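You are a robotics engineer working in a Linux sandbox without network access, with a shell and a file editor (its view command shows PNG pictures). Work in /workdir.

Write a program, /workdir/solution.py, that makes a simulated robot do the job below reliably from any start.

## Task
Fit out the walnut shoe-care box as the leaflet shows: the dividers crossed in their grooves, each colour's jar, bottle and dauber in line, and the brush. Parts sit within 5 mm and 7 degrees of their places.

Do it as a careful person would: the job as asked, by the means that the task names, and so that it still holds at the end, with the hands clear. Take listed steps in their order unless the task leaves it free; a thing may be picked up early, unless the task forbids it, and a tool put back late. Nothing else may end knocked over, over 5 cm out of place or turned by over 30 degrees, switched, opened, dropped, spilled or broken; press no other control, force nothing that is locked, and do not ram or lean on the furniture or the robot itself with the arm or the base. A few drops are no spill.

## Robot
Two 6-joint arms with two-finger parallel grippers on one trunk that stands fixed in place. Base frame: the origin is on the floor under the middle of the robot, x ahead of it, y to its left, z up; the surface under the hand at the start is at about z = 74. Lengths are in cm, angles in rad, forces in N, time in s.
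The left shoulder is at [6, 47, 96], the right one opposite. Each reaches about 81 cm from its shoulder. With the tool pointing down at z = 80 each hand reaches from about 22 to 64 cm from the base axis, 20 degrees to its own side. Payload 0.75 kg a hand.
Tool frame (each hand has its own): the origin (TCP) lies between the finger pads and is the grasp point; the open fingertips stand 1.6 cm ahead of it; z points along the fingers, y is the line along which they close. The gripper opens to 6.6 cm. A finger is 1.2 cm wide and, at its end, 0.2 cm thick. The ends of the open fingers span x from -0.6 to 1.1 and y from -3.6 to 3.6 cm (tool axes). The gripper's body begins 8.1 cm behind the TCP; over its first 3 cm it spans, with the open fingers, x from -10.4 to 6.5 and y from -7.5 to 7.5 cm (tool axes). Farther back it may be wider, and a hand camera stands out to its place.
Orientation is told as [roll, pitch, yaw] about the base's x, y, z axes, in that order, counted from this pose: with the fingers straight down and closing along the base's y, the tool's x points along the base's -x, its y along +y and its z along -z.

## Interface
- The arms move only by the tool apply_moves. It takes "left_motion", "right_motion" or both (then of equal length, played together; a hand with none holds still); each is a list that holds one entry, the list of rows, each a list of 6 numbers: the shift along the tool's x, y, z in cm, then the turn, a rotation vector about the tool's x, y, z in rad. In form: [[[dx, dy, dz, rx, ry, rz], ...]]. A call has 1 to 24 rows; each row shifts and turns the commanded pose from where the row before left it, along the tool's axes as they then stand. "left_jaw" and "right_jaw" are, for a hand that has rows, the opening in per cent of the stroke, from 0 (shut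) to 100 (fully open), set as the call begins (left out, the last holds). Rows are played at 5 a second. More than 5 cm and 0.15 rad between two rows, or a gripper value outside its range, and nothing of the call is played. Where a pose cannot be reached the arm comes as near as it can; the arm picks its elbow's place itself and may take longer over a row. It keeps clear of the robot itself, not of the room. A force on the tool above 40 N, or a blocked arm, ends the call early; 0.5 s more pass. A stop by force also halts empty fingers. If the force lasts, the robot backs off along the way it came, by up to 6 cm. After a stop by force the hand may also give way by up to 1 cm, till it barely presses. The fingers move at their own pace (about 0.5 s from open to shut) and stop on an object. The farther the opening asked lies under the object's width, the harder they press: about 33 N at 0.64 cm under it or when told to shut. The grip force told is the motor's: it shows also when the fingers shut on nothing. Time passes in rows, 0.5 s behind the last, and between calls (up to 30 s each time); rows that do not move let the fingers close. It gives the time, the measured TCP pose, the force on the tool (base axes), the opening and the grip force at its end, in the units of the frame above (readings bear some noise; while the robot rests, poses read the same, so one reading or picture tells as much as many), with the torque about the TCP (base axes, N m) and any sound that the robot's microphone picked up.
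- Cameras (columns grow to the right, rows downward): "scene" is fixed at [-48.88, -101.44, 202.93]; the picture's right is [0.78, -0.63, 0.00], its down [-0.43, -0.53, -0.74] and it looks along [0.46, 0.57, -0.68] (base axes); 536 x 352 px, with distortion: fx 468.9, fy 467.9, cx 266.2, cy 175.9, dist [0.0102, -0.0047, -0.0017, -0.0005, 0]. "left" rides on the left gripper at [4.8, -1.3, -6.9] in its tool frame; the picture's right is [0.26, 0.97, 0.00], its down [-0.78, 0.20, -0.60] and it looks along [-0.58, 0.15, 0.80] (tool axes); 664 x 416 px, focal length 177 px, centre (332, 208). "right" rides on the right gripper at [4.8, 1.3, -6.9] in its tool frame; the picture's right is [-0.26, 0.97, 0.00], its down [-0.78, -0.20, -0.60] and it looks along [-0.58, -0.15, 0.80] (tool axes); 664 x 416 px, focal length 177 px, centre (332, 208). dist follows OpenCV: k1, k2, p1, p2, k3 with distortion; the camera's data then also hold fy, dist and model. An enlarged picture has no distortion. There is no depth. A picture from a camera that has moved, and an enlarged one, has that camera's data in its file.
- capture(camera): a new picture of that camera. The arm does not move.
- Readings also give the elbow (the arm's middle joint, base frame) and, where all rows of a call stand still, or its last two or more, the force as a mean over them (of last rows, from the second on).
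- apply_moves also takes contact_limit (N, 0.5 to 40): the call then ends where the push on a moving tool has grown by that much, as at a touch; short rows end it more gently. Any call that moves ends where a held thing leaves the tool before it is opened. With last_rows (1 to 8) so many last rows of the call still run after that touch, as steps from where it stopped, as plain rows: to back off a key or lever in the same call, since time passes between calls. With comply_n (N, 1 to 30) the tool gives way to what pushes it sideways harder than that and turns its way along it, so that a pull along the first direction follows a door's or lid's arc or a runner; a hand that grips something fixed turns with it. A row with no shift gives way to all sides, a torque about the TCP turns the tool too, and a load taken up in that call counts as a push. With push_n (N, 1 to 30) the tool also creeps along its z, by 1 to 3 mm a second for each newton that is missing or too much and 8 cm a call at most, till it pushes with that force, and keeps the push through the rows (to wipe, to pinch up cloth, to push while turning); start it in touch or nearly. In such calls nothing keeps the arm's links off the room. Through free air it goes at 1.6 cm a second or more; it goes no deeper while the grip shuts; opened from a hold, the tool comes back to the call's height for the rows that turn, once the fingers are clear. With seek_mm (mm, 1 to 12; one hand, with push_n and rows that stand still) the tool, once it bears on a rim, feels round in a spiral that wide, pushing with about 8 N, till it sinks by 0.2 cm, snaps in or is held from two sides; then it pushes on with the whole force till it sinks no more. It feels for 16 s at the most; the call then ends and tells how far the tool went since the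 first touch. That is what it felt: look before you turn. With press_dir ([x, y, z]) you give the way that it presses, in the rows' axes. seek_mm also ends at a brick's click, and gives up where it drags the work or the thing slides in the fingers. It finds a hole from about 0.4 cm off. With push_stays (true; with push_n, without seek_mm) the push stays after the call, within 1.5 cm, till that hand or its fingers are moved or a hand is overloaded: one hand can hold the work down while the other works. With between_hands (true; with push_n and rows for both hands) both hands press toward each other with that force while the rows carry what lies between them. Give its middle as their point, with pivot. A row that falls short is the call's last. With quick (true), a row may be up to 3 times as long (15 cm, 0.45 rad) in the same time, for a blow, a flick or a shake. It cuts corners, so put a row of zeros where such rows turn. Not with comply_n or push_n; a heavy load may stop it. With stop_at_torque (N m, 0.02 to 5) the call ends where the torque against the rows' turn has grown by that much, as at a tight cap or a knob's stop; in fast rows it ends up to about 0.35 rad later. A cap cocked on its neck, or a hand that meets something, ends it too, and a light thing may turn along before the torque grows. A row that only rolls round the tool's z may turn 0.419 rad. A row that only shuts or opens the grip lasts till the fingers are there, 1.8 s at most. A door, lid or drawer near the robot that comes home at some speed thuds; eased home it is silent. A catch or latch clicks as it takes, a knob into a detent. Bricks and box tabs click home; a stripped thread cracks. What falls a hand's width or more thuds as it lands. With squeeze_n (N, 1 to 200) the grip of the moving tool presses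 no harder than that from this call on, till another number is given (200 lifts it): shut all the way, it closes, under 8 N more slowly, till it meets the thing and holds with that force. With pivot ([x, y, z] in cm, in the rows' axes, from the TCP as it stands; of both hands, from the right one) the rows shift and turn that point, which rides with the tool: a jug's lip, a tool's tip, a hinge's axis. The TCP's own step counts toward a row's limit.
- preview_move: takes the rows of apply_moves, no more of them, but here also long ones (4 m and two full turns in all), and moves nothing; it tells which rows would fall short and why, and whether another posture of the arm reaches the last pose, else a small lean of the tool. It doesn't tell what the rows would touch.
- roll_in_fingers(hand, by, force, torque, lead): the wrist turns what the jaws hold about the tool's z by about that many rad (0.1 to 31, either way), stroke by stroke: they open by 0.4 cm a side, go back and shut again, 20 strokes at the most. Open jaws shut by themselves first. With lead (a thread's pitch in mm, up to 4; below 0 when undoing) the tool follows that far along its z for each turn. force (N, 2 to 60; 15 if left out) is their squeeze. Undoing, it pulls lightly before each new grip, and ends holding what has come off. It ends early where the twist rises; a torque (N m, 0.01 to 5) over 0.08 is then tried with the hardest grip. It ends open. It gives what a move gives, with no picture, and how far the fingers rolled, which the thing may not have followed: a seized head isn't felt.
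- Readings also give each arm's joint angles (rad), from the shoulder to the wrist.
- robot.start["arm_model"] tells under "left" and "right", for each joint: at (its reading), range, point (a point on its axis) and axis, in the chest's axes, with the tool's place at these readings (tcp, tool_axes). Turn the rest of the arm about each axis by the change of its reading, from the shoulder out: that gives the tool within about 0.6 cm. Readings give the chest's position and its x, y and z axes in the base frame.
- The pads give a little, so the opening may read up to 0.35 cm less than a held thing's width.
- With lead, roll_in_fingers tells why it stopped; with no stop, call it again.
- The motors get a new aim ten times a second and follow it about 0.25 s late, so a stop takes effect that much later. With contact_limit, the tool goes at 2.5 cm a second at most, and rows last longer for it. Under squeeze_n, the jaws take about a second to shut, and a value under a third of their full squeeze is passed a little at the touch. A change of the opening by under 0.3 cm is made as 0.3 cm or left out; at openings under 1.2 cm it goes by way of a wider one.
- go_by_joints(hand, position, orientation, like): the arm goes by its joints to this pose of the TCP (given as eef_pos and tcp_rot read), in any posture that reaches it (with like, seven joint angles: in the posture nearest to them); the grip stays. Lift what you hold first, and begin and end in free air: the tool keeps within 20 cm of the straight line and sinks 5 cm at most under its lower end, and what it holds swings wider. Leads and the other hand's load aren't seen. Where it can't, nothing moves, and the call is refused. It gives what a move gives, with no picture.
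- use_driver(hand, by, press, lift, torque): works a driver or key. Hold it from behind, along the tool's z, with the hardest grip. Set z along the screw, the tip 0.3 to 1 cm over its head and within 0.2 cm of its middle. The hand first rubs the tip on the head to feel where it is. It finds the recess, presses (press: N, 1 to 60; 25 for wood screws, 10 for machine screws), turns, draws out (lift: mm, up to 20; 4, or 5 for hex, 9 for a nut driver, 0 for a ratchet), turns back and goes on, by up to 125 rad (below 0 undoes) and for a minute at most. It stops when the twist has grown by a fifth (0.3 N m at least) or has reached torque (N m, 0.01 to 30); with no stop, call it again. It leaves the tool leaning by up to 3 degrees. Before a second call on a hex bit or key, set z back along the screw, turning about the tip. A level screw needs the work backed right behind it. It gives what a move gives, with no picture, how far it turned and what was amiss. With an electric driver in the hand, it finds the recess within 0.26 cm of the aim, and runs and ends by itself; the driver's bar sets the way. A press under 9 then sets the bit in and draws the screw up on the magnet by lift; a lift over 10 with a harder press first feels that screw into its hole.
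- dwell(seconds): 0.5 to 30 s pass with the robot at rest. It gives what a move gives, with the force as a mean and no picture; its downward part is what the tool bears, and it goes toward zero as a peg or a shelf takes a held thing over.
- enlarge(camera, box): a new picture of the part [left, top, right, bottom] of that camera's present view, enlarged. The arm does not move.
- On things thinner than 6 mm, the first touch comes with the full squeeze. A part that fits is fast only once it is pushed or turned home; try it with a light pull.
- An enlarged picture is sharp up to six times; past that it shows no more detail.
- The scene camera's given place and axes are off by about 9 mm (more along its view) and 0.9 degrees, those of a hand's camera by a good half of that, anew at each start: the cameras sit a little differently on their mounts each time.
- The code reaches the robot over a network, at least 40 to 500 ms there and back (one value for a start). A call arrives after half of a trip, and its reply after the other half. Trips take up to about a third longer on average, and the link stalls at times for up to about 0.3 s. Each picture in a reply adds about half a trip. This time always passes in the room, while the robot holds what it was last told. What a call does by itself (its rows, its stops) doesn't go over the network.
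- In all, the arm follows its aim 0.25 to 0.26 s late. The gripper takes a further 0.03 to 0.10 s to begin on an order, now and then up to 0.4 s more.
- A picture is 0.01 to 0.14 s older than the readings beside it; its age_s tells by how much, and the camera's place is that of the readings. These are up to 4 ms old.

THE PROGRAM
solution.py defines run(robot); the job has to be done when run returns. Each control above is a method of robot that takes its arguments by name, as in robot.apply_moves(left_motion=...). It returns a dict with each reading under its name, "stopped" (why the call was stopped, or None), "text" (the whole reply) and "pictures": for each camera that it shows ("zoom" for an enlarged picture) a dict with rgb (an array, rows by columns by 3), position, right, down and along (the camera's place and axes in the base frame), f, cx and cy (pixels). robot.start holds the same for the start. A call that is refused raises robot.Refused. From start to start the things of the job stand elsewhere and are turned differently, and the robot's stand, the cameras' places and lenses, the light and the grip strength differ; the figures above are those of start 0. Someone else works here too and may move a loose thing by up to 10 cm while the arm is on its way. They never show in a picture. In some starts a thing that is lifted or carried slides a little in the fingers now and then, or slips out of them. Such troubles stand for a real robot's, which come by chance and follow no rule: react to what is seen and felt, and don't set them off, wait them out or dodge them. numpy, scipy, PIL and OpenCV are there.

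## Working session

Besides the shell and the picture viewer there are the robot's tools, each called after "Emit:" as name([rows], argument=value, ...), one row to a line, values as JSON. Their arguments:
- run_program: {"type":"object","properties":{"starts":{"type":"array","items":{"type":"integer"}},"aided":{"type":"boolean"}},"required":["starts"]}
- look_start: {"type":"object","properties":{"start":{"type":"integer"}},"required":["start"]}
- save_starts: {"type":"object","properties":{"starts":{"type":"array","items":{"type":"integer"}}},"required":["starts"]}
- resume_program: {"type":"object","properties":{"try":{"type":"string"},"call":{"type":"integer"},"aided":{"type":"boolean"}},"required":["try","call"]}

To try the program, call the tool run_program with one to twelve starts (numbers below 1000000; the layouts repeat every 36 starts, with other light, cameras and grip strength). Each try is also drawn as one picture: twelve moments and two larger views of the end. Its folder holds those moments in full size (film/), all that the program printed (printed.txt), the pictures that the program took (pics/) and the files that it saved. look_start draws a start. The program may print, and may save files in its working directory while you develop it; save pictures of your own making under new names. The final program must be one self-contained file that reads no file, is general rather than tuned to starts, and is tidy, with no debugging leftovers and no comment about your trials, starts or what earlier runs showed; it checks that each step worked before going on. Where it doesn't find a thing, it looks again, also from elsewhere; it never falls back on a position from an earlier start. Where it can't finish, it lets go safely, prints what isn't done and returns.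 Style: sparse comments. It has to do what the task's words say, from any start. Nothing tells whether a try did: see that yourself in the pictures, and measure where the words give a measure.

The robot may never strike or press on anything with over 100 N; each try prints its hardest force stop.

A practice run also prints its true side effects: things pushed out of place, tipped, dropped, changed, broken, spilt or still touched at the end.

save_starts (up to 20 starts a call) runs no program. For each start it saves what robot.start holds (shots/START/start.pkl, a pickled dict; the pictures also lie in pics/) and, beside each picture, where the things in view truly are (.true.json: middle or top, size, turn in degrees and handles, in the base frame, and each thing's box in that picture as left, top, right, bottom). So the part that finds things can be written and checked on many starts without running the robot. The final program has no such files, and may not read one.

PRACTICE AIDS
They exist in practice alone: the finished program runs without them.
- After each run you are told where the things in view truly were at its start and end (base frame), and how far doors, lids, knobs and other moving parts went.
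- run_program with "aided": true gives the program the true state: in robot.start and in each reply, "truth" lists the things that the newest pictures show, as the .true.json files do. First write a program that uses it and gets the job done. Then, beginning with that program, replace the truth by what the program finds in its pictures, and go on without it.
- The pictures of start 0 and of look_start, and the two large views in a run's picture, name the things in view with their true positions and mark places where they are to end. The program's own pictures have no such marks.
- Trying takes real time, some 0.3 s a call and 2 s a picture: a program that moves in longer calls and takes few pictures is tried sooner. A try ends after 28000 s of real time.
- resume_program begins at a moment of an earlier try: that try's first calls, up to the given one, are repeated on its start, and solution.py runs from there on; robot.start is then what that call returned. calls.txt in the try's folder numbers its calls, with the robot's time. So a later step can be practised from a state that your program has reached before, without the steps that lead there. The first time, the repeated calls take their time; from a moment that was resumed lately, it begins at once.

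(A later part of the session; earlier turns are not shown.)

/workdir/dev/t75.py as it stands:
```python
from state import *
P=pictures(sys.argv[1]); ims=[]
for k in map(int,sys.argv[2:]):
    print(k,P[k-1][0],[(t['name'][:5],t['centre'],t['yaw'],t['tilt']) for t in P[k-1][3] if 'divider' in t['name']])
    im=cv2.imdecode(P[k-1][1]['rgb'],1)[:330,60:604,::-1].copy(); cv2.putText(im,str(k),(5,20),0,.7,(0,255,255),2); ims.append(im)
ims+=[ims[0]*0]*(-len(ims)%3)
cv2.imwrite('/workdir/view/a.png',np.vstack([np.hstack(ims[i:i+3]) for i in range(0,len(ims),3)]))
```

Emit:
run_program(starts=[2421,2422,2425,2426,2427,2428], aided=true)

```text
start 2421: the program ran to its end; ended at 646 s after 290 calls; force stops 0; side effects: none; picture: runs/058_start2421/film.png
truly, at the start (base frame, cm): walnut shoe-care box middle [40.5, -13.6, 76.2], turned -90.0 degrees; long divider middle [27.3, -15.9, 76.5], turned -88.0 degrees; short divider middle [31.2, -33.6, 76.5], turned -2.0 degrees; short divider middle [31.1, -37.8, 76.5], turned -2.0 degrees; short divider middle [31.0, -42.0, 76.5], turned -2.0 degrees; black polish jar middle [51.5, 11.8, 76.6], turned -26.0 degrees; black tint bottle middle [30.9, 9.4, 78.2], turned -177.0 degrees; black dauber middle [53.2, -40.8, 79.8], turned -86.0 degrees; brown polish jar middle [43.9, 8.9, 76.6], turned 167.0 degrees; brown tint bottle middle [55.2, 4.4, 78.2], turned 80.0 degrees; brown dauber middle [44.9, -41.4, 79.8], turned -86.0 degrees; red polish jar middle [62.5, 20.5, 76.6], turned -49.0 degrees; red tint bottle middle [25.1, 20.9, 78.2], turned 14.0 degrees; red dauber middle [40.7, -41.7, 79.8], turned -86.0 degrees; blue polish jar middle [55.0, -3.9, 76.6], turned -162.0 degrees; blue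 tint bottle middle [39.4, 17.7, 78.2], turned 36.0 degrees
truly, at the end (base frame, cm): walnut shoe-care box middle [40.7, -13.5, 76.2], turned -90.0 degrees; long divider middle [39.6, -10.8, 76.7], turned 90.0 degrees; short divider middle [39.5, -5.0, 76.7], turned -180.0 degrees; short divider middle [39.7, -16.6, 76.7], turned 1.0 degrees; short divider middle [39.7, -10.8, 76.7], turned 1.0 degrees; black polish jar middle [51.5, 11.8, 76.6], turned -26.0 degrees; black tint bottle middle [30.9, 9.4, 78.2], turned -177.0 degrees; black dauber middle [53.2, -40.8, 79.8], turned -86.0 degrees; brown polish jar middle [43.9, 8.9, 76.6], turned 167.0 degrees; brown dauber middle [44.9, -41.4, 79.8], turned -86.0 degrees; red polish jar middle [62.5, 20.5, 76.6], turned -49.0 degrees; red tint bottle middle [25.1, 20.9, 78.2], turned 14.0 degrees; red dauber middle [40.7, -41.7, 79.8], turned -86.0 degrees; blue tint bottle middle [39.4, 17.7, 78.2], turned 36.0 degrees; blue dauber middle [49.0, -41.1, 79.8], turned -86.0 degrees; buffing brush middle [57.1, -25.0, 76.5], turned 14.0 degrees

start 2422: the program ran to its end; ended at 544 s after 249 calls; force stops 0; side effects: none; picture: runs/058_start2422/film.png
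truly, at the start (base frame, cm): walnut shoe-care box middle [52.7, -11.5, 76.2], turned -90.0 degrees; long divider middle [39.1, -15.8, 76.5], turned -82.0 degrees; short divider middle [39.2, -33.8, 76.5], turned 16.0 degrees; short divider middle [40.4, -37.9, 76.5], turned 16.0 degrees; short divider middle [41.6, -41.9, 76.5], turned 16.0 degrees; black polish jar middle [66.1, -20.2, 76.6], turned 80.0 degrees; black tint bottle middle [44.9, 14.5, 78.2], turned -58.0 degrees; black dauber middle [65.8, -44.2, 79.8], turned -90.0 degrees; brown polish jar middle [36.6, 9.8, 76.6], turned 14.0 degrees; brown tint bottle middle [64.8, 2.0, 78.2], turned 97.0 degrees; brown dauber middle [57.4, -44.3, 79.8], turned -90.0 degrees; red polish jar middle [67.4, -12.4, 76.6], turned -92.0 degrees; red tint bottle middle [37.8, 27.4, 78.2], turned 169.0 degrees; red dauber middle [53.2, -44.3, 79.8], turned -90.0 degrees; blue polish jar middle [71.3, 20.4, 76.6], turned -64.0 degrees; blue tint bottle middle [53.2, 13.6, 78.2], turned 41.0 degrees
truly, at the end (base frame, cm): walnut shoe-care box middle [52.8, -11.7, 76.2], turned -90.0 degrees; long divider middle [51.8, -8.9, 76.7], turned -91.0 degrees; short divider middle [51.8, -3.1, 76.7], turned 0.0 degrees; short divider middle [51.8, -8.9, 76.7], turned 0.0 degrees; short divider middle [51.7, -14.7, 76.7], turned 0.0 degrees; black polish jar middle [66.1, -20.2, 76.6], turned 80.0 degrees; black tint bottle middle [44.9, 14.5, 78.2], turned -58.0 degrees; black dauber middle [65.8, -44.2, 79.8], turned -90.0 degrees; brown polish jar middle [36.6, 9.8, 76.6], turned 14.0 degrees; brown tint bottle middle [64.8, 2.0, 78.2], turned 97.0 degrees; brown dauber middle [57.4, -44.3, 79.8], turned -90.0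 degrees; red polish jar middle [67.4, -12.4, 76.6], turned -92.0 degrees; red tint bottle middle [37.8, 27.4, 78.2], turned 169.0 degrees; red dauber middle [53.2, -44.3, 79.8], turned -90.0 degrees; blue tint bottle middle [53.2, 13.6, 78.2], turned 41.0 degrees; blue dauber middle [61.6, -44.3, 79.8], turned -90.0 degrees

start 2425: the program ran to its end; ended at 624 s after 288 calls; force stops 0; side effects: none; picture: runs/058_start2425/film.png
truly, at the start (base frame, cm): walnut shoe-care box middle [46.2, 9.8, 76.2], turned -91.0 degrees; long divider middle [31.0, 10.3, 76.5], turned -86.0 degrees; short divider middle [36.8, -16.6, 76.5], turned -10.0 degrees; short divider middle [36.1, -20.7, 76.5], turned -10.0 degrees; short divider middle [35.3, -24.9, 76.5], turned -10.0 degrees; black polish jar middle [64.8, 17.7, 76.6], turned -153.0 degrees; black tint bottle middle [40.9, 39.5, 78.2], turned 76.0 degrees; black dauber middle [59.2, -25.1, 79.8], turned -94.0 degrees; brown polish jar middle [30.5, 27.5, 76.6], turned -85.0 degrees; brown tint bottle middle [61.5, 47.1, 78.2], turned 114.0 degrees; brown dauber middle [50.8, -24.4, 79.8], turned -94.0 degrees; red polish jar middle [61.7, 9.6, 76.6], turned -57.0 degrees; red tint bottle middle [30.8, 35.5, 78.2], turned 53.0 degrees; red dauber middle [46.6, -24.1, 79.8], turned -94.0 degrees; blue polish jar middle [63.6, 25.5, 76.6], turned 66.0 degrees; blue tint bottle middle [49.5, 33.5, 78.2], turned -115.0 degrees
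truly, at the end (base frame, cm): walnut shoe-care box middle [47.0, 9.4, 76.2], turned -91.0 degrees; long divider middle [46.0, 12.2, 76.7], turned -91.0 degrees; short divider middle [46.0, 12.2, 76.7], turned 179.0 degrees; short divider middle [46.0, 18.0, 76.7], turned 179.0 degrees; short divider middle [45.9, 6.4, 76.7], turned -1.0 degrees; black polish jar middle [64.8, 17.7, 76.6], turned -153.0 degrees; black tint bottle middle [40.9, 39.5, 78.2], turned 76.0 degrees; black dauber middle [59.2, -25.1, 79.8], turned -94.0 degrees; brown polish jar middle [30.5, 27.5, 76.6], turned -85.0 degrees; brown tint bottle middle [61.5, 47.1, 78.2], turned 114.0 degrees; brown dauber middle [50.8, -24.4, 79.8], turned -94.0 degrees; red polish jar middle [61.7, 9.6, 76.6], turned -57.0 degrees; red tint bottle middle [30.8, 35.5, 78.2], turned 53.0 degrees; red dauber middle [46.6, -24.1, 79.8], turned -94.0 degrees; blue polish jar middle [63.6, 25.5, 76.6], turned 66.0 degrees; blue tint bottle middle [49.5, 33.5, 78.2], turned -115.0 degrees

start 2426: the program ran to its end; ended at 437 s after 140 calls; force stops 0; side effects: none; picture: runs/058_start2426/film.png
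truly, at the start (base frame, cm): walnut shoe-care box middle [42.2, -8.4, 76.2], turned 91.0 degrees; long divider middle [28.7, -5.6, 76.5], turned -88.0 degrees; short divider middle [28.6, -29.7, 76.5], turned 5.0 degrees; short divider middle [29.0, -33.9, 76.5], turned 5.0 degrees; short divider middle [29.3, -38.1, 76.5], turned 5.0 degrees; black polish jar middle [47.3, 11.7, 76.6], turned -103.0 degrees; black tint bottle middle [45.8, 20.2, 78.2], turned -97.0 degrees; black dauber middle [59.5, -40.1, 79.8], turned -98.0 degrees; brown polish jar middle [27.0, 10.8, 76.6], turned -174.0 degrees; brown tint bottle middle [53.4, 20.5, 78.2], turned -31.0 degrees; brown dauber middle [51.2, -39.0, 79.8], turned -98.0 degrees; red polish jar middle [56.1, -17.5, 76.6], turned 23.0 degrees; red tint bottle middle [27.0, 22.7, 78.2], turned 155.0 degrees; red dauber middle [47.0, -38.4, 79.8], turned -98.0 degrees; blue polish jar middle [34.9, 15.1, 76.6], turned -52.0 degrees; blue tint bottle middle [54.7, 5.1, 78.2], turned 70.0 degrees
truly, at the end (base frame, cm): walnut shoe-care box middle [42.2, -8.4, 76.2], turned 91.0 degrees; long divider middle [28.5, -14.4, 74.7], turned -90.0 degrees; short divider middle [28.6, -29.7, 76.5], turned 5.0 degrees; short divider middle [29.0, -33.9, 76.5], turned 5.0 degrees; short divider middle [29.3, -38.1, 76.5], turned 5.0 degrees; black polish jar middle [47.3, 11.7, 76.6], turned -103.0 degrees; black tint bottle middle [45.8, 20.2, 78.2], turned -97.0 degrees; black dauber middle [59.5, -40.1, 79.8], turned -98.0 degrees; brown polish jar middle [27.0, 10.8, 76.6], turned -174.0 degrees; brown tint bottle middle [53.4, 20.5, 78.2], turned -31.0 degrees; brown dauber middle [51.2, -39.0, 79.8], turned -98.0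 degrees; red polish jar middle [56.1, -17.5, 76.6], turned 23.0 degrees; red tint bottle middle [27.0, 22.7, 78.2], turned 155.0 degrees; red dauber middle [47.0, -38.4, 79.8], turned -98.0 degrees; blue polish jar middle [34.9, 15.1, 76.6], turned -52.0 degrees; blue tint bottle middle [54.7, 5.1, 78.2], turned 70.0 degrees

start 2427: the program ran to its end; ended at 693 s after 320 calls; force stops 0; side effects: none; picture: runs/058_start2427/film.png
truly, at the start (base frame, cm): walnut shoe-care box middle [53.9, 7.0, 76.2], turned -89.0 degrees; long divider middle [37.4, 9.1, 76.5], turned -70.0 degrees; short divider middle [39.3, -12.8, 76.5], turned -6.0 degrees; short divider middle [38.9, -17.0, 76.5], turned -6.0 degrees; short divider middle [38.4, -21.2, 76.5], turned -6.0 degrees; black polish jar middle [55.3, 38.2, 76.6], turned 174.0 degrees; black tint bottle middle [69.9, 13.9, 78.2], turned -153.0 degrees; black dauber middle [69.3, -23.6, 79.8], turned -85.0 degrees; brown polish jar middle [46.8, 37.4, 76.6], turned -24.0 degrees; brown tint bottle middle [37.8, 46.6, 78.2], turned -4.0 degrees; brown dauber middle [61.0, -24.4, 79.8], turned -85.0 degrees; red polish jar middle [72.9, 39.4, 76.6], turned -104.0 degrees; red tint bottle middle [34.5, 35.1, 78.2], turned 119.0 degrees; red dauber middle [56.8, -24.8, 79.8], turned -85.0 degrees; blue polish jar middle [45.1, 27.9, 76.6], turned 74.0 degrees; blue tint bottle middle [63.6, 29.0, 78.2], turned 147.0 degrees
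truly, at the end (base frame, cm): walnut shoe-care box middle [54.8, 7.0, 76.2], turned -89.0 degrees; long divider middle [53.7, 9.8, 76.7], turned -89.0 degrees; short divider middle [53.8, 4.0, 76.7], turned 1.0 degrees; short divider middle [53.5, 15.5, 76.7], turned -179.0 degrees; short divider middle [53.7, 9.7, 76.7], turned 1.0 degrees; black polish jar middle [55.3, 38.2, 76.6], turned 174.0 degrees; black tint bottle middle [69.9, 13.9, 78.2], turned -153.0 degrees; black dauber middle [69.3, -23.6, 79.8], turned -85.0 degrees; brown polish jar middle [46.8, 37.4, 76.6], turned -24.0 degrees; brown tint bottle middle [37.8, 46.6, 78.2], turned -4.0 degrees; brown dauber middle [61.0, -24.4, 79.8], turned -85.0 degrees; red polish jar middle [72.9, 39.4, 76.6], turned -104.0 degrees; red tint bottle middle [34.5, 35.1, 78.2], turned 119.0 degrees; red dauber middle [56.8, -24.8, 79.8], turned -85.0 degrees; blue polish jar middle [45.1, 27.9, 76.6], turned 74.0 degrees; blue tint bottle middle [63.6, 29.0, 78.2], turned 147.0 degrees

start 2428: the program ran to its end; ended at 692 s after 314 calls; force stops 0; side effects: none; picture: runs/058_start2428/film.png
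truly, at the start (base frame, cm): walnut shoe-care box middle [51.7, -3.1, 76.2], turned -90.0 degrees; long divider middle [36.2, -6.4, 76.5], turned -88.0 degrees; short divider middle [34.9, -25.1, 76.5], turned 3.0 degrees; short divider middle [35.1, -29.3, 76.5], turned 3.0 degrees; short divider middle [35.3, -33.5, 76.5], turned 3.0 degrees; black polish jar middle [65.4, 32.5, 76.6], turned -130.0 degrees; black tint bottle middle [48.3, 25.4, 78.2], turned -53.0 degrees; black dauber middle [58.0, -31.8, 79.8], turned -75.0 degrees; brown polish jar middle [30.2, 17.3, 76.6], turned -69.0 degrees; brown tint bottle middle [58.1, 26.3, 78.2], turned 92.0 degrees; brown dauber middle [49.9, -34.1, 79.8], turned -75.0 degrees; red polish jar middle [59.5, 18.2, 76.6], turned 140.0 degrees; red tint bottle middle [37.6, 13.5, 78.2], turned -169.0 degrees; red dauber middle [45.8, -35.2, 79.8], turned -75.0 degrees; blue polish jar middle [45.1, 17.1, 76.6], turned 78.0 degrees; blue tint bottle middle [31.7, 28.6, 78.2], turned 118.0 degrees
truly, at the end (base frame, cm): walnut shoe-care box middle [51.5, -3.3, 76.2], turned -90.0 degrees; long divider middle [50.4, -0.6, 76.7], turned -90.0 degrees; short divider middle [50.3, 5.2, 76.7], turned -180.0 degrees; short divider middle [50.5, -6.3, 76.7], turned -180.0 degrees; short divider middle [50.4, -0.5, 76.7], turned -180.0 degrees; black polish jar middle [65.4, 32.5, 76.6], turned -130.0 degrees; black tint bottle middle [48.3, 25.4, 78.2], turned -53.0 degrees; black dauber middle [58.0, -31.8, 79.8], turned -75.0 degrees; brown polish jar middle [30.2, 17.3, 76.6], turned -69.0 degrees; brown tint bottle middle [58.1, 26.3, 78.2], turned 92.0 degrees; brown dauber middle [49.9, -34.1, 79.8], turned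 -75.0 degrees; red polish jar middle [59.5, 18.2, 76.6], turned 140.0 degrees; red tint bottle middle [37.6, 13.5, 78.2], turned -169.0 degrees; red dauber middle [45.8, -35.2, 79.8], turned -75.0 degrees; blue polish jar middle [45.1, 17.1, 76.6], turned 78.0 degrees; blue tint bottle middle [31.7, 28.6, 78.2], turned 118.0 degrees
```

```bash
cd /workdir && f(){ grep -v "box fit\|\[call\|work\|hover\|inspect\|  down\|lifted\|held \[\|^Recovering\|pressed\|dragged\|true before" runs/$1/log.txt | cut -c1-110 | awk 'NR>20' ; }; f 058_start2426 | tail -26; cd dev; python3 t75.py 058_start2426 24 28 32 36 40 44 >/dev/null 2>&1
```

```text
DROP long divider 0.0 [31.5 -5.9 80. ]
MISHAP dropped opening 3.99 [30.8 -2.8 82. ]
   find long divider 28 1.77 0 [32.35 -5.45 74.48  0.   -1.   -0.04]
  confirm long divider right score 0.35 off [-3.23 -0.24 -0.45 -0.03 -3.08  0.02]
MISHAP something has moved opening 5.79 [32.3 -5.4 81.4]
  confirm long divider right score 0.37 off [ 3.41 -0.05 -0.09 -0.04 -3.13  0.06]
MISHAP something has moved opening 5.79 [32.6 -5.7 81.3]
   find long divider 28 1.56 0 [32.44 -5.5  74.89  0.    0.9   0.44]
   find long divider 28 1.58 0 [32.37 -5.51 74.71 -0.    0.97  0.23]
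  confirm long divider right score 0.61 off [-0.07 -0.05  0.02 -0.    0.05  0.  ]
  drag long divider right cost 19.3 [32.3 -5.6 74.8] [ -4.1 -10.    0. ] 11 False
   find long divider 28 1.67 0 [ 28.74 -15.    74.72  -0.     0.89   0.45]
   true after [('long ', [28.5, -14.4, 74.7], -90.0, 73), ('short', [28.6, -29.7, 76.5], 5.0, 0), ('short', [2
   find long divider 28 1.68 0 [ 28.74 -15.01  74.73  -0.     0.89   0.46]
   find long divider 28 1.69 0 [ 28.74 -15.03  74.73  -0.     0.89   0.46]
   find long divider 28 1.68 0 [ 28.75 -15.03  74.72  -0.     0.89   0.46]
   find long divider 28 1.69 0 [ 28.75 -15.04  74.73  -0.     0.89   0.46]
Not in place: long divider, short divider, short divider, short divider, black jar, brown jar, red jar, blue j
```

View /workdir/view/a.png

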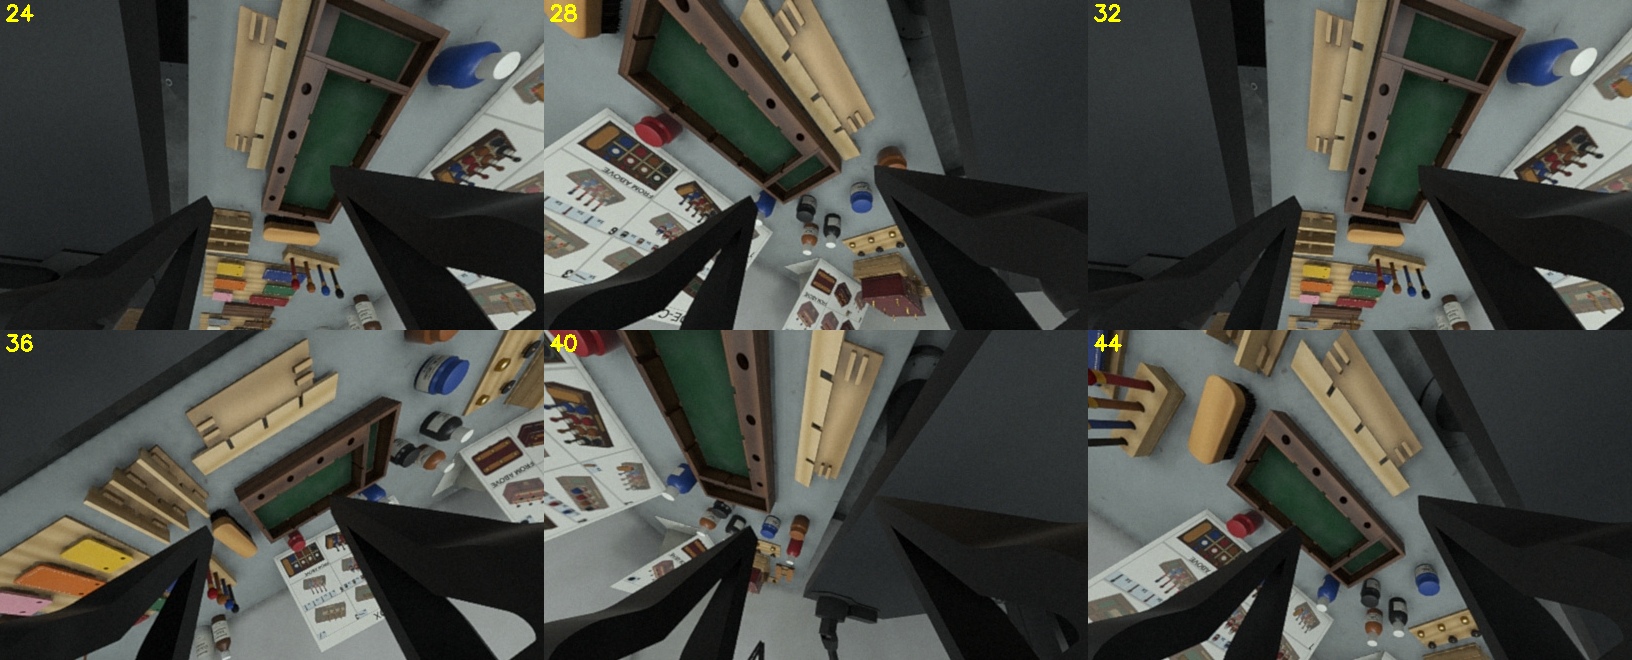

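```bash
cd /workdir && ls && wc -l src/*.py && cat final.sh build.sh && cat dev/lint.py | head -60
```

```text
__pycache__
build.sh
dev
final.sh
final_030.py
final_045.py
final_049.py
final_050.py
pics
runs
shots
solution.py
src
src_019
src_021
src_023
src_025
src_027
src_029
src_041
src_044
src_050
src_054
start0
view
   107 src/a_geometry.py
   260 src/b_shapes.py
   238 src/c_vision.py
   265 src/d_arm.py
   322 src/e_world.py
   355 src/f_bench.py
   264 src/g_plan.py
   375 src/h_job.py
  2186 total
#!/bin/sh
# builds the final solution: no debugging lines
cd /workdir && cat src/*.py | grep -v '# dbg$' > solution.py && printf '\n\ndef run(robot):\n    Job(robot).run()\n' >> solution.py && python3 -c "import ast;ast.parse(open('solution.py').read())" && wc -l solution.py
#!/bin/bash
cd /workdir; cat src/*.py "$@" > solution.py; python3 -m py_compile solution.py
import ast, re, collections
src = open('/workdir/solution.py').read()
tree = ast.parse(src)
names = collections.Counter(re.findall(r'[A-Za-z_][A-Za-z_0-9]*', src))
defs = set()
for n in ast.walk(tree):
    if isinstance(n, (ast.FunctionDef, ast.ClassDef)): defs.add(n.name)
    if isinstance(n, ast.Attribute) and isinstance(n.ctx, ast.Store): defs.add(n.attr)
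    if isinstance(n, (ast.Import, ast.ImportFrom)):
        for a in n.names: defs.add(a.asname or a.name)
for n in tree.body:
    if isinstance(n, ast.Assign):
        for t in n.targets:
            for m in ast.walk(t):
                if isinstance(m, ast.Name): defs.add(m.id)
print('defined once only:', [d for d in defs if names[d] < 2])
# unused locals / args
for f in ast.walk(tree):
    if isinstance(f, ast.FunctionDef):
        stores = {m.id for m in ast.walk(f) if isinstance(m, ast.Name) and isinstance(m.ctx, ast.Store)} | {a.arg for a in f.args.args}
        loads = {m.id for m in ast.walk(f) if isinstance(m, ast.Name) and isinstance(m.ctx, ast.Load)}
        un = stores - loads - {'_', 'self'}
        if un: print('unused in', f.name, un)
loads = {n.attr for n in ast.walk(tree) if isinstance(n, ast.Attribute) and isinstance(n.ctx, ast.Load)}
print('attrs never read:', {n.attr for n in ast.walk(tree) if isinstance(n, ast.Attribute) and isinstance(n.ctx, ast.Store)} - loads)
print('longest line', max(map(len, src.splitlines())))
```

```bash
cd /workdir && cat src/h_job.py
```

```text
# ---------------------------------------------------------------- the job

def skew(grasp):
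    """How far the fingers are canted against the faces of a brush or a divider."""
    return abs(grasp[1, 1] * grasp[2, 1])


class Job:
    def __init__(self, robot):
        self.bench = Bench(robot)
        self.planner = Planner(self.bench)
        self.checked, self.detours = [], 0

    def close_on(self, arm, leg, goal):
        arm.grip(0)
        print("   opening", arm.opening, gap(arm.tool, goal).round(3))  # dbg
        if not -0.45 < arm.opening - leg.grips.width < 0.25 + skew(leg.grasp):
            self.planner.failures.append((arm.hand, goal))
            raise Mishap("the fingers missed the %s" % leg.part.kind.name)

    def confirm(self, arm, part, turned):
        """Looks at a part from close by before it is touched, and gives its pose."""
        bench, kind = self.bench, part.kind
        shot = bench.shoot(arm)
        bench.check_box(shot)
        T = bench.where(part) @ turned
        score, seen = bench.measure_either(part, T, [shot], 0.3, 0.0 if T[2, 2] > 0.999 else 0.03)
        print("  confirm", kind.name, arm.hand, "score", round(score, 2), "off", gap(T, seen).round(2))  # dbg
        if score < (0.21 if kind.flat else 0.27) - 0.02 * (SEARCHES - part.searches):
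            part.T = None
            raise Mishap("the %s isn't where it was" % kind.name)
        bench.put(part, seen)
        if not bench.roll_call(shot, part) or seen[:3, 2] @ T[:3, 2] < 0.9:
            raise Mishap("something has moved")
        return seen

    def pick(self, leg):
        bench, arm, part, kind = self.bench, leg.arm, leg.part, leg.part.kind
        bench.call(arm)
        arm.jaw, self.detours = OPEN, 0
        T = bench.where(part) @ leg.turns[0]
        tip = carry(T @ leg.grasp, (PAD, 0, TIP))[2]
        above = max(1.0, (carry(T, kind.balls[:, :3])[:, 2] + kind.balls[:, 3]).max() - tip) + 0.6
        bench.travel(arm, arm.angles(shifted(T @ leg.grasp, (above + 2.5) * UP))[0])
        print("  pick", kind.name, arm.hand, "lean", round(math.degrees(math.asin(leg.grasp[0, 2]))), "cost", round(leg.cost, 1), "relay" * leg.relay, "spare" * (leg.seat is None))  # dbg
        seen = self.confirm(arm, part, leg.turns[0])
        goal = seen @ leg.grasp
        arm.jaw = min(OPEN, leg.grips.gape + 2.5 * skew(leg.grasp))
        goal = shifted(goal, max(0, TABLE + 0.05 - carry(goal, arm.balls[:, :3])[:, 2].min()) * UP)
        arm.glide(shifted(goal, above * UP))
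        arm.settle(goal, CONTACT, 0.15)
        arm.descend(goal, CONTACT)
        grasp = inv(seen) @ arm.tool
        print("   down", gap(arm.tool, goal).round(3))  # dbg
        self.close_on(arm, leg, goal)
        grasp = grasp @ pose((0, carry(inv(grasp), carry(leg.grasp, CONTACT))[1], 0))
        arm.held, arm.grips = (part, grasp), leg.grips
        part.T, part.searches, part.vain = None, SEARCHES, []
        arm.glide(shifted(arm.tool, LIFT * UP), 1.2, False)
        self.see_held(arm, bench.shoot(arm), trim=False)

    def drag(self, leg):
        """Presses two fingertips on a lying divider, draws it along and looks where it has got to."""
        bench, arm, part, planned = self.bench, leg.arm, leg.part, leg.part.last
        bench.call(arm)
        arm.jaw = SPREAD
        bench.travel(arm, arm.angles(shifted(leg.route[0], 5 * UP))[0])
        self.confirm(arm, part, np.eye(4))
        route, rack = shifted(leg.route, part.last - planned), bench.rack_under(part)
        shift = gap(route[0], route[-1])[:3]
        print("  drag", part.kind.name, arm.hand, "cost", round(leg.cost, 1), part.last.round(1), shift.round(1), len(route), rack is not None)  # dbg
        arm.glide(shifted(route[0], 0.8 * UP), 1.5)
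        arm.settle(route[0], CONTACT, 0.15)
        expected = part.last + shift
        part.T, part.last, part.vain = None, expected, []
        part.searches, part.drags = SEARCHES, part.drags - 1
        bench.tow(rack, shift)
        arm.glide(shifted(route[0], -0.8 * UP), 0.8, False)
        print("   pressed", gap(arm.tool, route[0]).round(2), arm.reply[arm.hand + "_ft_force"])  # dbg
        arm.follow(arm.angles(shifted(route, -0.8 * UP))[0], 0.8, False)
        print("   dragged", gap(arm.tool, route[-1]).round(2), arm.reply[arm.hand + "_ft_force"])  # dbg
        arm.glide(shifted(arm.tool, 5 * UP), 1.0, False)
        if bench.locate(part):
            bench.tow(rack, part.last - expected)

    def hand_over(self, giver, leg):
        bench, taker, part = self.bench, leg.arm, leg.part
        bench.call(giver)
        bench.travel(giver, giver.angles(leg.seat.T @ giver.held[1])[0])
        self.see_held(giver, bench.shoot(giver))
        T = giver.load @ leg.turns[0]
        taker.jaw, bench.busy = OPEN, taker
        bench.travel(taker, taker.angles(backed(T @ leg.grasp, STAGE))[0])
        try:
            taker.jaw = leg.grips.gape
            for distance in (4.5, 2.0):
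                taker.glide(backed(T @ leg.grasp, distance), 1.5)
                score, seen = bench.measure_either(part, T, [bench.shoot(taker)], 0.35, 0.03)
                print("  take", part.kind.name, taker.hand, "score", round(score, 2), "off", gap(T, seen).round(2), "cost", round(leg.cost, 1))  # dbg
                if score < 0.25 or seen[:3, 2] @ T[:3, 2] < 0.9:
                    giver.held = part, giver.held[1] if score < 0.25 else inv(seen) @ giver.tool
                    raise Mishap("the %s isn't held as it seemed" % part.kind.name)
                T = seen
            taker.glide(T @ leg.grasp, 1.0)
            taker.settle(T @ leg.grasp, CONTACT)
            self.close_on(taker, leg, T @ leg.grasp)
        except Mishap:
            taker.grip(leg.grips.gape)
            taker.glide(backed(taker.tool, STAGE), 1.5, False)
            raise
        taker.held, taker.grips, giver.held = (part, leg.grasp), leg.grips, None
        giver.grip(min(OPEN, giver.opening + 1.2))
        giver.glide(backed(giver.tool, 6), 1.5, False)
        bench.call(taker)
        self.see_held(taker, bench.shoot(taker))

    def see_held(self, arm, shot, trim=True):
        """Measures how the part sits in the fingers, by a picture of either hand. Without trim, only a real slide counts."""
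        (part, grasp), tool, T, own = arm.held, arm.tool, arm.load, shot.arm is arm
        cant = 0.15 * skew(grasp) * (not part.kind.round)
        blockers, fits = self.bench.things() + [(GRIPPER, tool)] * (not own), []
        for scale in (1, 4):
            shifts, turns = (0.2 * scale, 0.05, 0.2 * scale), (0.015 + cant * scale, 0.04 * scale, 0.012)
            if not own:
                shifts, turns = (0.12, 0, 0.12), (0, 0.04 * scale, 0)
            freedom = loose(carry(tool, CONTACT), shifts, turns, tool[:3, :3])
            fits.append(fit([(shot, part.kind.shape, T)], freedom, blockers))
        slid = fits[1].score > fits[0].score + 0.05
        found = fits[int(slid)]
        print("   lifted" if not trim else "   held" if own else "   watched", [round(float(f.score), 2) for f in fits], found.count, gap(inv(tool) @ T, inv(tool) @ found.motion @ T).round(3))  # dbg
        if found.score > 0.2 and (trim or slid):
            arm.held = part, inv(found.motion @ T) @ tool

    def aim(self, leg, depth, watched):
        """Looks at the seat and at the part in the fingers, and hovers just over the seat. Gives the tool's pose that seats the part."""
        bench, arm = self.bench, leg.arm
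        for _ in range(4):
            if watched:
                side = bench.watch(arm, arm.load[:3, 3] + UP)
                box_there = bench.check_box(side)
            shot = bench.shoot(arm)
            self.see_held(arm, shot)
            box = bench.check_box(shot)
            if watched:
                side.camera = box @ inv(box_there) @ side.camera
                self.see_held(arm, side)
            if not bench.roll_call(shot) and not leg.seat.boxed:
                raise Mishap("something has moved")
            goal = (box @ leg.seat.T if leg.seat.boxed else leg.seat.T) @ leg.turns[1] @ arm.held[1]
            if np.linalg.norm(gap(arm.tool, goal)[3:]) < 0.1:
                arm.glide(shifted(goal, (depth + 0.5) * UP), 1.0)
                return goal
            self.approach(leg, depth)
        raise Mishap("the %s doesn't stay put in the fingers" % leg.part.kind.name)

    def approach(self, leg, depth):
        arm = leg.arm
        other = self.planner.onward(arm, leg.seat)
        if not np.isfinite(other.cost):
            raise Mishap("the %s can't be put down as it is held" % leg.part.kind.name)
        leg.turns = other.turns
        goal = self.bench.where(leg.seat) @ leg.turns[1] @ arm.held[1]
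        self.bench.call(arm)
        self.bench.travel(arm, arm.angles(shifted(goal, (depth + 1.8) * UP))[0])

    def work_in(self, arm, goal, start, end, rows, sway):
        """Lowers the part from one height over its seat to another, swaying it lightly so that it finds its way."""
        part, grasp = arm.held
        foot = inv(grasp)[:3, 3]
        axes = (goal @ inv(grasp))[:2, :2]
        light = arm.nimble(arm.angles(goal)[0], foot)
        sway = sway * np.array([1, 1, 0.0 if part.kind.round else 0.08])
        path = [arm.now]
        for k in range(1, rows + 1):
            wave = sway * np.sin(2 * np.pi * k / np.array([17, 7.3, 11.5])) * min(1, (rows - k) / 2)
            c = arm.angles(shifted(goal, (start + (end - start) * k / rows) * UP))[0]
            path.append(c + light @ np.r_[axes @ wave[:2], wave[2]])
        arm.track(np.array(path))
        print("   work", round(start, 1), round(end, 1), "left", round(arm.height(goal, CONTACT), 2), gap(arm.tool, goal).round(3))  # dbg
        return arm.height(goal, CONTACT)

    def insert(self, arm, goal, depth, attempt):
        """Works a divider or a dauber into its narrow seat, and tells whether it went home."""
        sway = (0.12, 0.18, 0.25)[attempt % 3]
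        arm.settle(goal, inv(arm.held[1])[:3, 3], 0.06)
        print("   hover", gap(arm.tool, shifted(goal, (depth + 0.5) * UP)).round(3))  # dbg
        if (self.work_in(arm, goal, depth + 0.3, depth - 0.6, 20, sway) > depth - 0.2
                or self.work_in(arm, goal, depth - 0.6, depth - 1.1, 14, sway) > depth - 0.6):
            return False
        left = self.work_in(arm, goal, depth - 1.1, -0.3, 18, 0.08)
        return left < 0.2 or left < 1.3 and self.work_in(arm, goal, -0.3, -0.7, 18, 0.15) < 0.2

    def lower(self, arm, goal, sway):
        arm.settle(goal, inv(arm.held[1])[:3, 3], 0.1)
        arm.glide(shifted(goal, -0.2 * UP), 0.8, False)
        print("   down", gap(arm.tool, goal).round(3))  # dbg
        return arm.height(goal, CONTACT) < 0.1 or self.work_in(arm, goal, -0.2, -0.6, 8, sway) < 1.0

    def place(self, leg):
        bench, arm, part, kind = self.bench, leg.arm, leg.part, leg.part.kind
        depth = RIM - FLOOR if leg.seat.boxed else 0.0
        self.approach(leg, depth)
        narrow = leg.seat.boxed and kind.size[1] < 3
        hidden = kind in DAUBERS and not -0.2 < -arm.held[1][2, 0] < 0.6
        for attempt in range(4):
            goal = self.aim(leg, depth, narrow and (hidden or attempt > 0))
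            if self.insert(arm, goal, depth, attempt) if narrow else self.lower(arm, goal, 0.1 * leg.seat.boxed):
                break
            arm.glide(shifted(goal, (depth + 1.8) * UP), 1.0, False)
            bench.calibration.unsettle(0.1, 0.005)
        else:
            self.planner.failures.append((arm.hand, goal))
            self.planner.misses[arm, leg.seat] += 1
            raise Mishap("the %s doesn't go down" % kind.name)
        bench.calibration.unsettle(0.05, 0.002)
        bench.put(part, bench.where(leg.seat) @ leg.turns[1])
        part.seat = None if leg.relay else leg.seat
        self.release(arm)
        shot, bench.just_found = bench.anchor(bench.shoot(arm)), False
        print("  placed", kind.name, gap(bench.where(part), bench.measure(part, bench.where(part), [shot], 0.25, 0.03)[1]).round(2))  # dbg
        if bench.measure(part, bench.where(part), [shot], 0.25, 0.03)[0] < 0.25:
            part.T = part.seat = None
        elif not leg.seat.boxed:
            bench.put(part, bench.measure(part, bench.where(part), [shot])[1])

    def release(self, arm):
        width, arm.held = arm.opening, None
        arm.grip(min(OPEN, width + 1.0))
        steps = np.array([shifted(arm.tool, rise * UP) for rise in np.arange(2.8, 7)])
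        arm.glide(steps[np.minimum(self.bench.room(steps, gripper_balls(arm.side, OPEN))[0], 0.2).argmax()], 1.0, False)
        arm.jaw = OPEN
        arm.glide(shifted(arm.tool, 2.4 * UP), 2.0)

    def inspect(self, parts):
        """Checks seated parts from several sides; one that is out of place is taken as loose again."""
        bench, shots = self.bench, []
        for _ in range(4):
            target = np.mean([bench.where(part)[:3, 3] for part in parts], 0)
            shots.append(bench.anchor(bench.view(target + 3 * UP, 16, shots)))
            if len(shots) > 1:
                found = [(part, *bench.measure(part, bench.where(part), shots, 0.2, 0.03)) for part in parts]
                for part, score, seen in found: print("  inspect", part.kind.name, round(score, 2), np.round(part.seat.offset(inv(bench.box) @ seen), 3))  # dbg
                found = [(part, score, seen) for part, score, seen in found if score < 0.3 or not part.seat.holds(inv(bench.box) @ seen)]
                parts = [part for part, _, _ in found]
                if not parts:
                    return True
        for part, score, seen in found:
            print("UNSEATED", part.kind.name)  # dbg
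            bench.put(part, seen)
            part.seat, part.T = None, part.T if score >= 0.3 else None
        return False

    def abandon(self, arm):
        """Lays the held part down on a free spot, whichever way up."""
        bench, part, balls = self.bench, arm.held[0], arm.balls
        height = TABLE + (balls[:, 2] + balls[:, 3]).max() + 0.1
        spots = grid(np.arange(bench.ground.front, 60, 3.0), np.arange(-36, 37, 3.0), np.arange(8) * np.pi / 4)
        tools = np.array([tool_pose((x, y, height), azimuth) for x, y, azimuth in spots])
        free, depth = bench.room(shifted(tools, 2 * UP), balls)
        goal = tools[(arm.strain(tools) + depth - 4 * free + 5 * ~bench.ground.bears(tools, balls[-len(part.kind.balls):])).argmin()]
        bench.call(arm)
        bench.travel(arm, arm.angles(shifted(goal, 2 * UP))[0])
        arm.glide(goal, 1.0, False)
        part.last = carry(arm.load, part.kind.middle)
        self.release(arm)

    def open_seats(self, step):
        return [seat for seat in step if not any(part.seat is seat for part in self.bench.parts)]

    def pass_on(self, arm, step):
        """Deals with a part that is in the hand with no leg under way."""
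        part = arm.held[0]
        goals = [seat for seats in STEPS for seat in self.open_seats(seats) if seat.kind is part.kind]
        self.detours += 1
        leg = self.planner.go_on(arm, goals, goals[0] in step) if self.detours < 7 else Leg()
        if not np.isfinite(leg.cost):
            print("ABANDON", part.kind.name)  # dbg
            self.abandon(arm)
        elif leg.arm is arm:
            self.place(leg)
        else:
            self.hand_over(arm, leg)

    def advance(self):
        """Takes the next step, and tells whether there was one left."""
        bench, planner = self.bench, self.planner
        step = next((step for step in STEPS if self.open_seats(step) or step not in self.checked), [])
        seats = self.open_seats(step)
        for arm in bench.arms:
            if arm.held:
                self.pass_on(arm, step)
                return True
        for part in bench.parts:
            if part.T is None and part.searches:
                bench.locate(part)
        if not step:
            return False
        if not seats:
            if self.inspect([part for part in bench.parts if part.seat in step or part.seat and part.kind.round and step is STEPS[-1]]):
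                self.checked.append(step)
            return True
        leg = planner.next_leg(seats)
        if leg is None:
            doubtful = [part for part in bench.parts if part.searches and not part.seat and any(part.kind is seat.kind for seat in seats)]
            for part in doubtful:
                part.T = None
            return bool(doubtful)
        try:
            (self.pick if leg.route is None else self.drag)(leg)
        except Mishap:
            leg.part.vain += [] if leg.arm.held else [leg.part.last]
            leg.part.T = leg.part.T if len(leg.part.vain) % 2 else None
            raise
        if leg.seat:
            self.place(leg)
        return True

    def recover(self, trouble):
        """Gets the busy arm clear and finds out what the hands still hold. Tells whether the work can go on."""
        bench, busy = self.bench, self.bench.busy
        if isinstance(trouble, Stopped):
            self.planner.failures.append((busy.hand, busy.tool))
        for arm in bench.arms:
            if arm.held:
                held, part = arm.held, arm.held[0]
                part.last, arm.held = carry(arm.load, part.kind.middle), None
                arm.grip(0)
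                arm.held = held if arm.opening > arm.grips.width - 0.45 else None
        if busy.held:
            busy.glide(shifted(busy.tool, max(1.0, TABLE + RIM + 2 - busy.load[2, 3]) * UP), 1.0, False)
        elif busy.jaw < OPEN:
            self.release(busy)
        elif isinstance(trouble, Stopped):
            busy.glide(shifted(busy.tool, 3 * UP), 1.0, False)
        return not isinstance(trouble, BoxMoved) or bench.relocate_box() or bench.relocate_box()

    def finish(self):
        """Empties the hands and takes them clear."""
        for arm in self.bench.arms:
            if arm.held:
                self.abandon(arm)
        for arm in self.bench.arms:
            self.bench.busy = arm
            self.bench.park(arm)
        return False

    def persist(self, step, turns):
        """Repeats a step, through mishaps, for as long as it has something to do."""
        trouble = None
        for _ in range(turns):
            try:
                if trouble and not self.recover(trouble):
                    return
                trouble = None
                if not step():
                    return
            except (Mishap, np.linalg.LinAlgError) as mishap:
                trouble = mishap
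                print("Recovering: %s." % str(mishap).split(";")[0])
                print("MISHAP", trouble, "opening", self.bench.busy.opening, self.bench.busy.tool[:3, 3].round(1))  # dbg

    def run(self):
        self.persist(lambda: not self.bench.survey(), 3)
        if self.bench.ground:
            self.persist(self.advance, 120)
        else:
            print("The box wasn't found.")
        self.persist(self.finish, 4)
        missing = [seat.kind.name for step in STEPS for seat in self.open_seats(step)]
        if missing:
            print("Not in place:", ", ".join(missing))
        else:
            print("The box is fitted out." if STEPS[-1] in self.checked else "The last check of the box is missing.")
```

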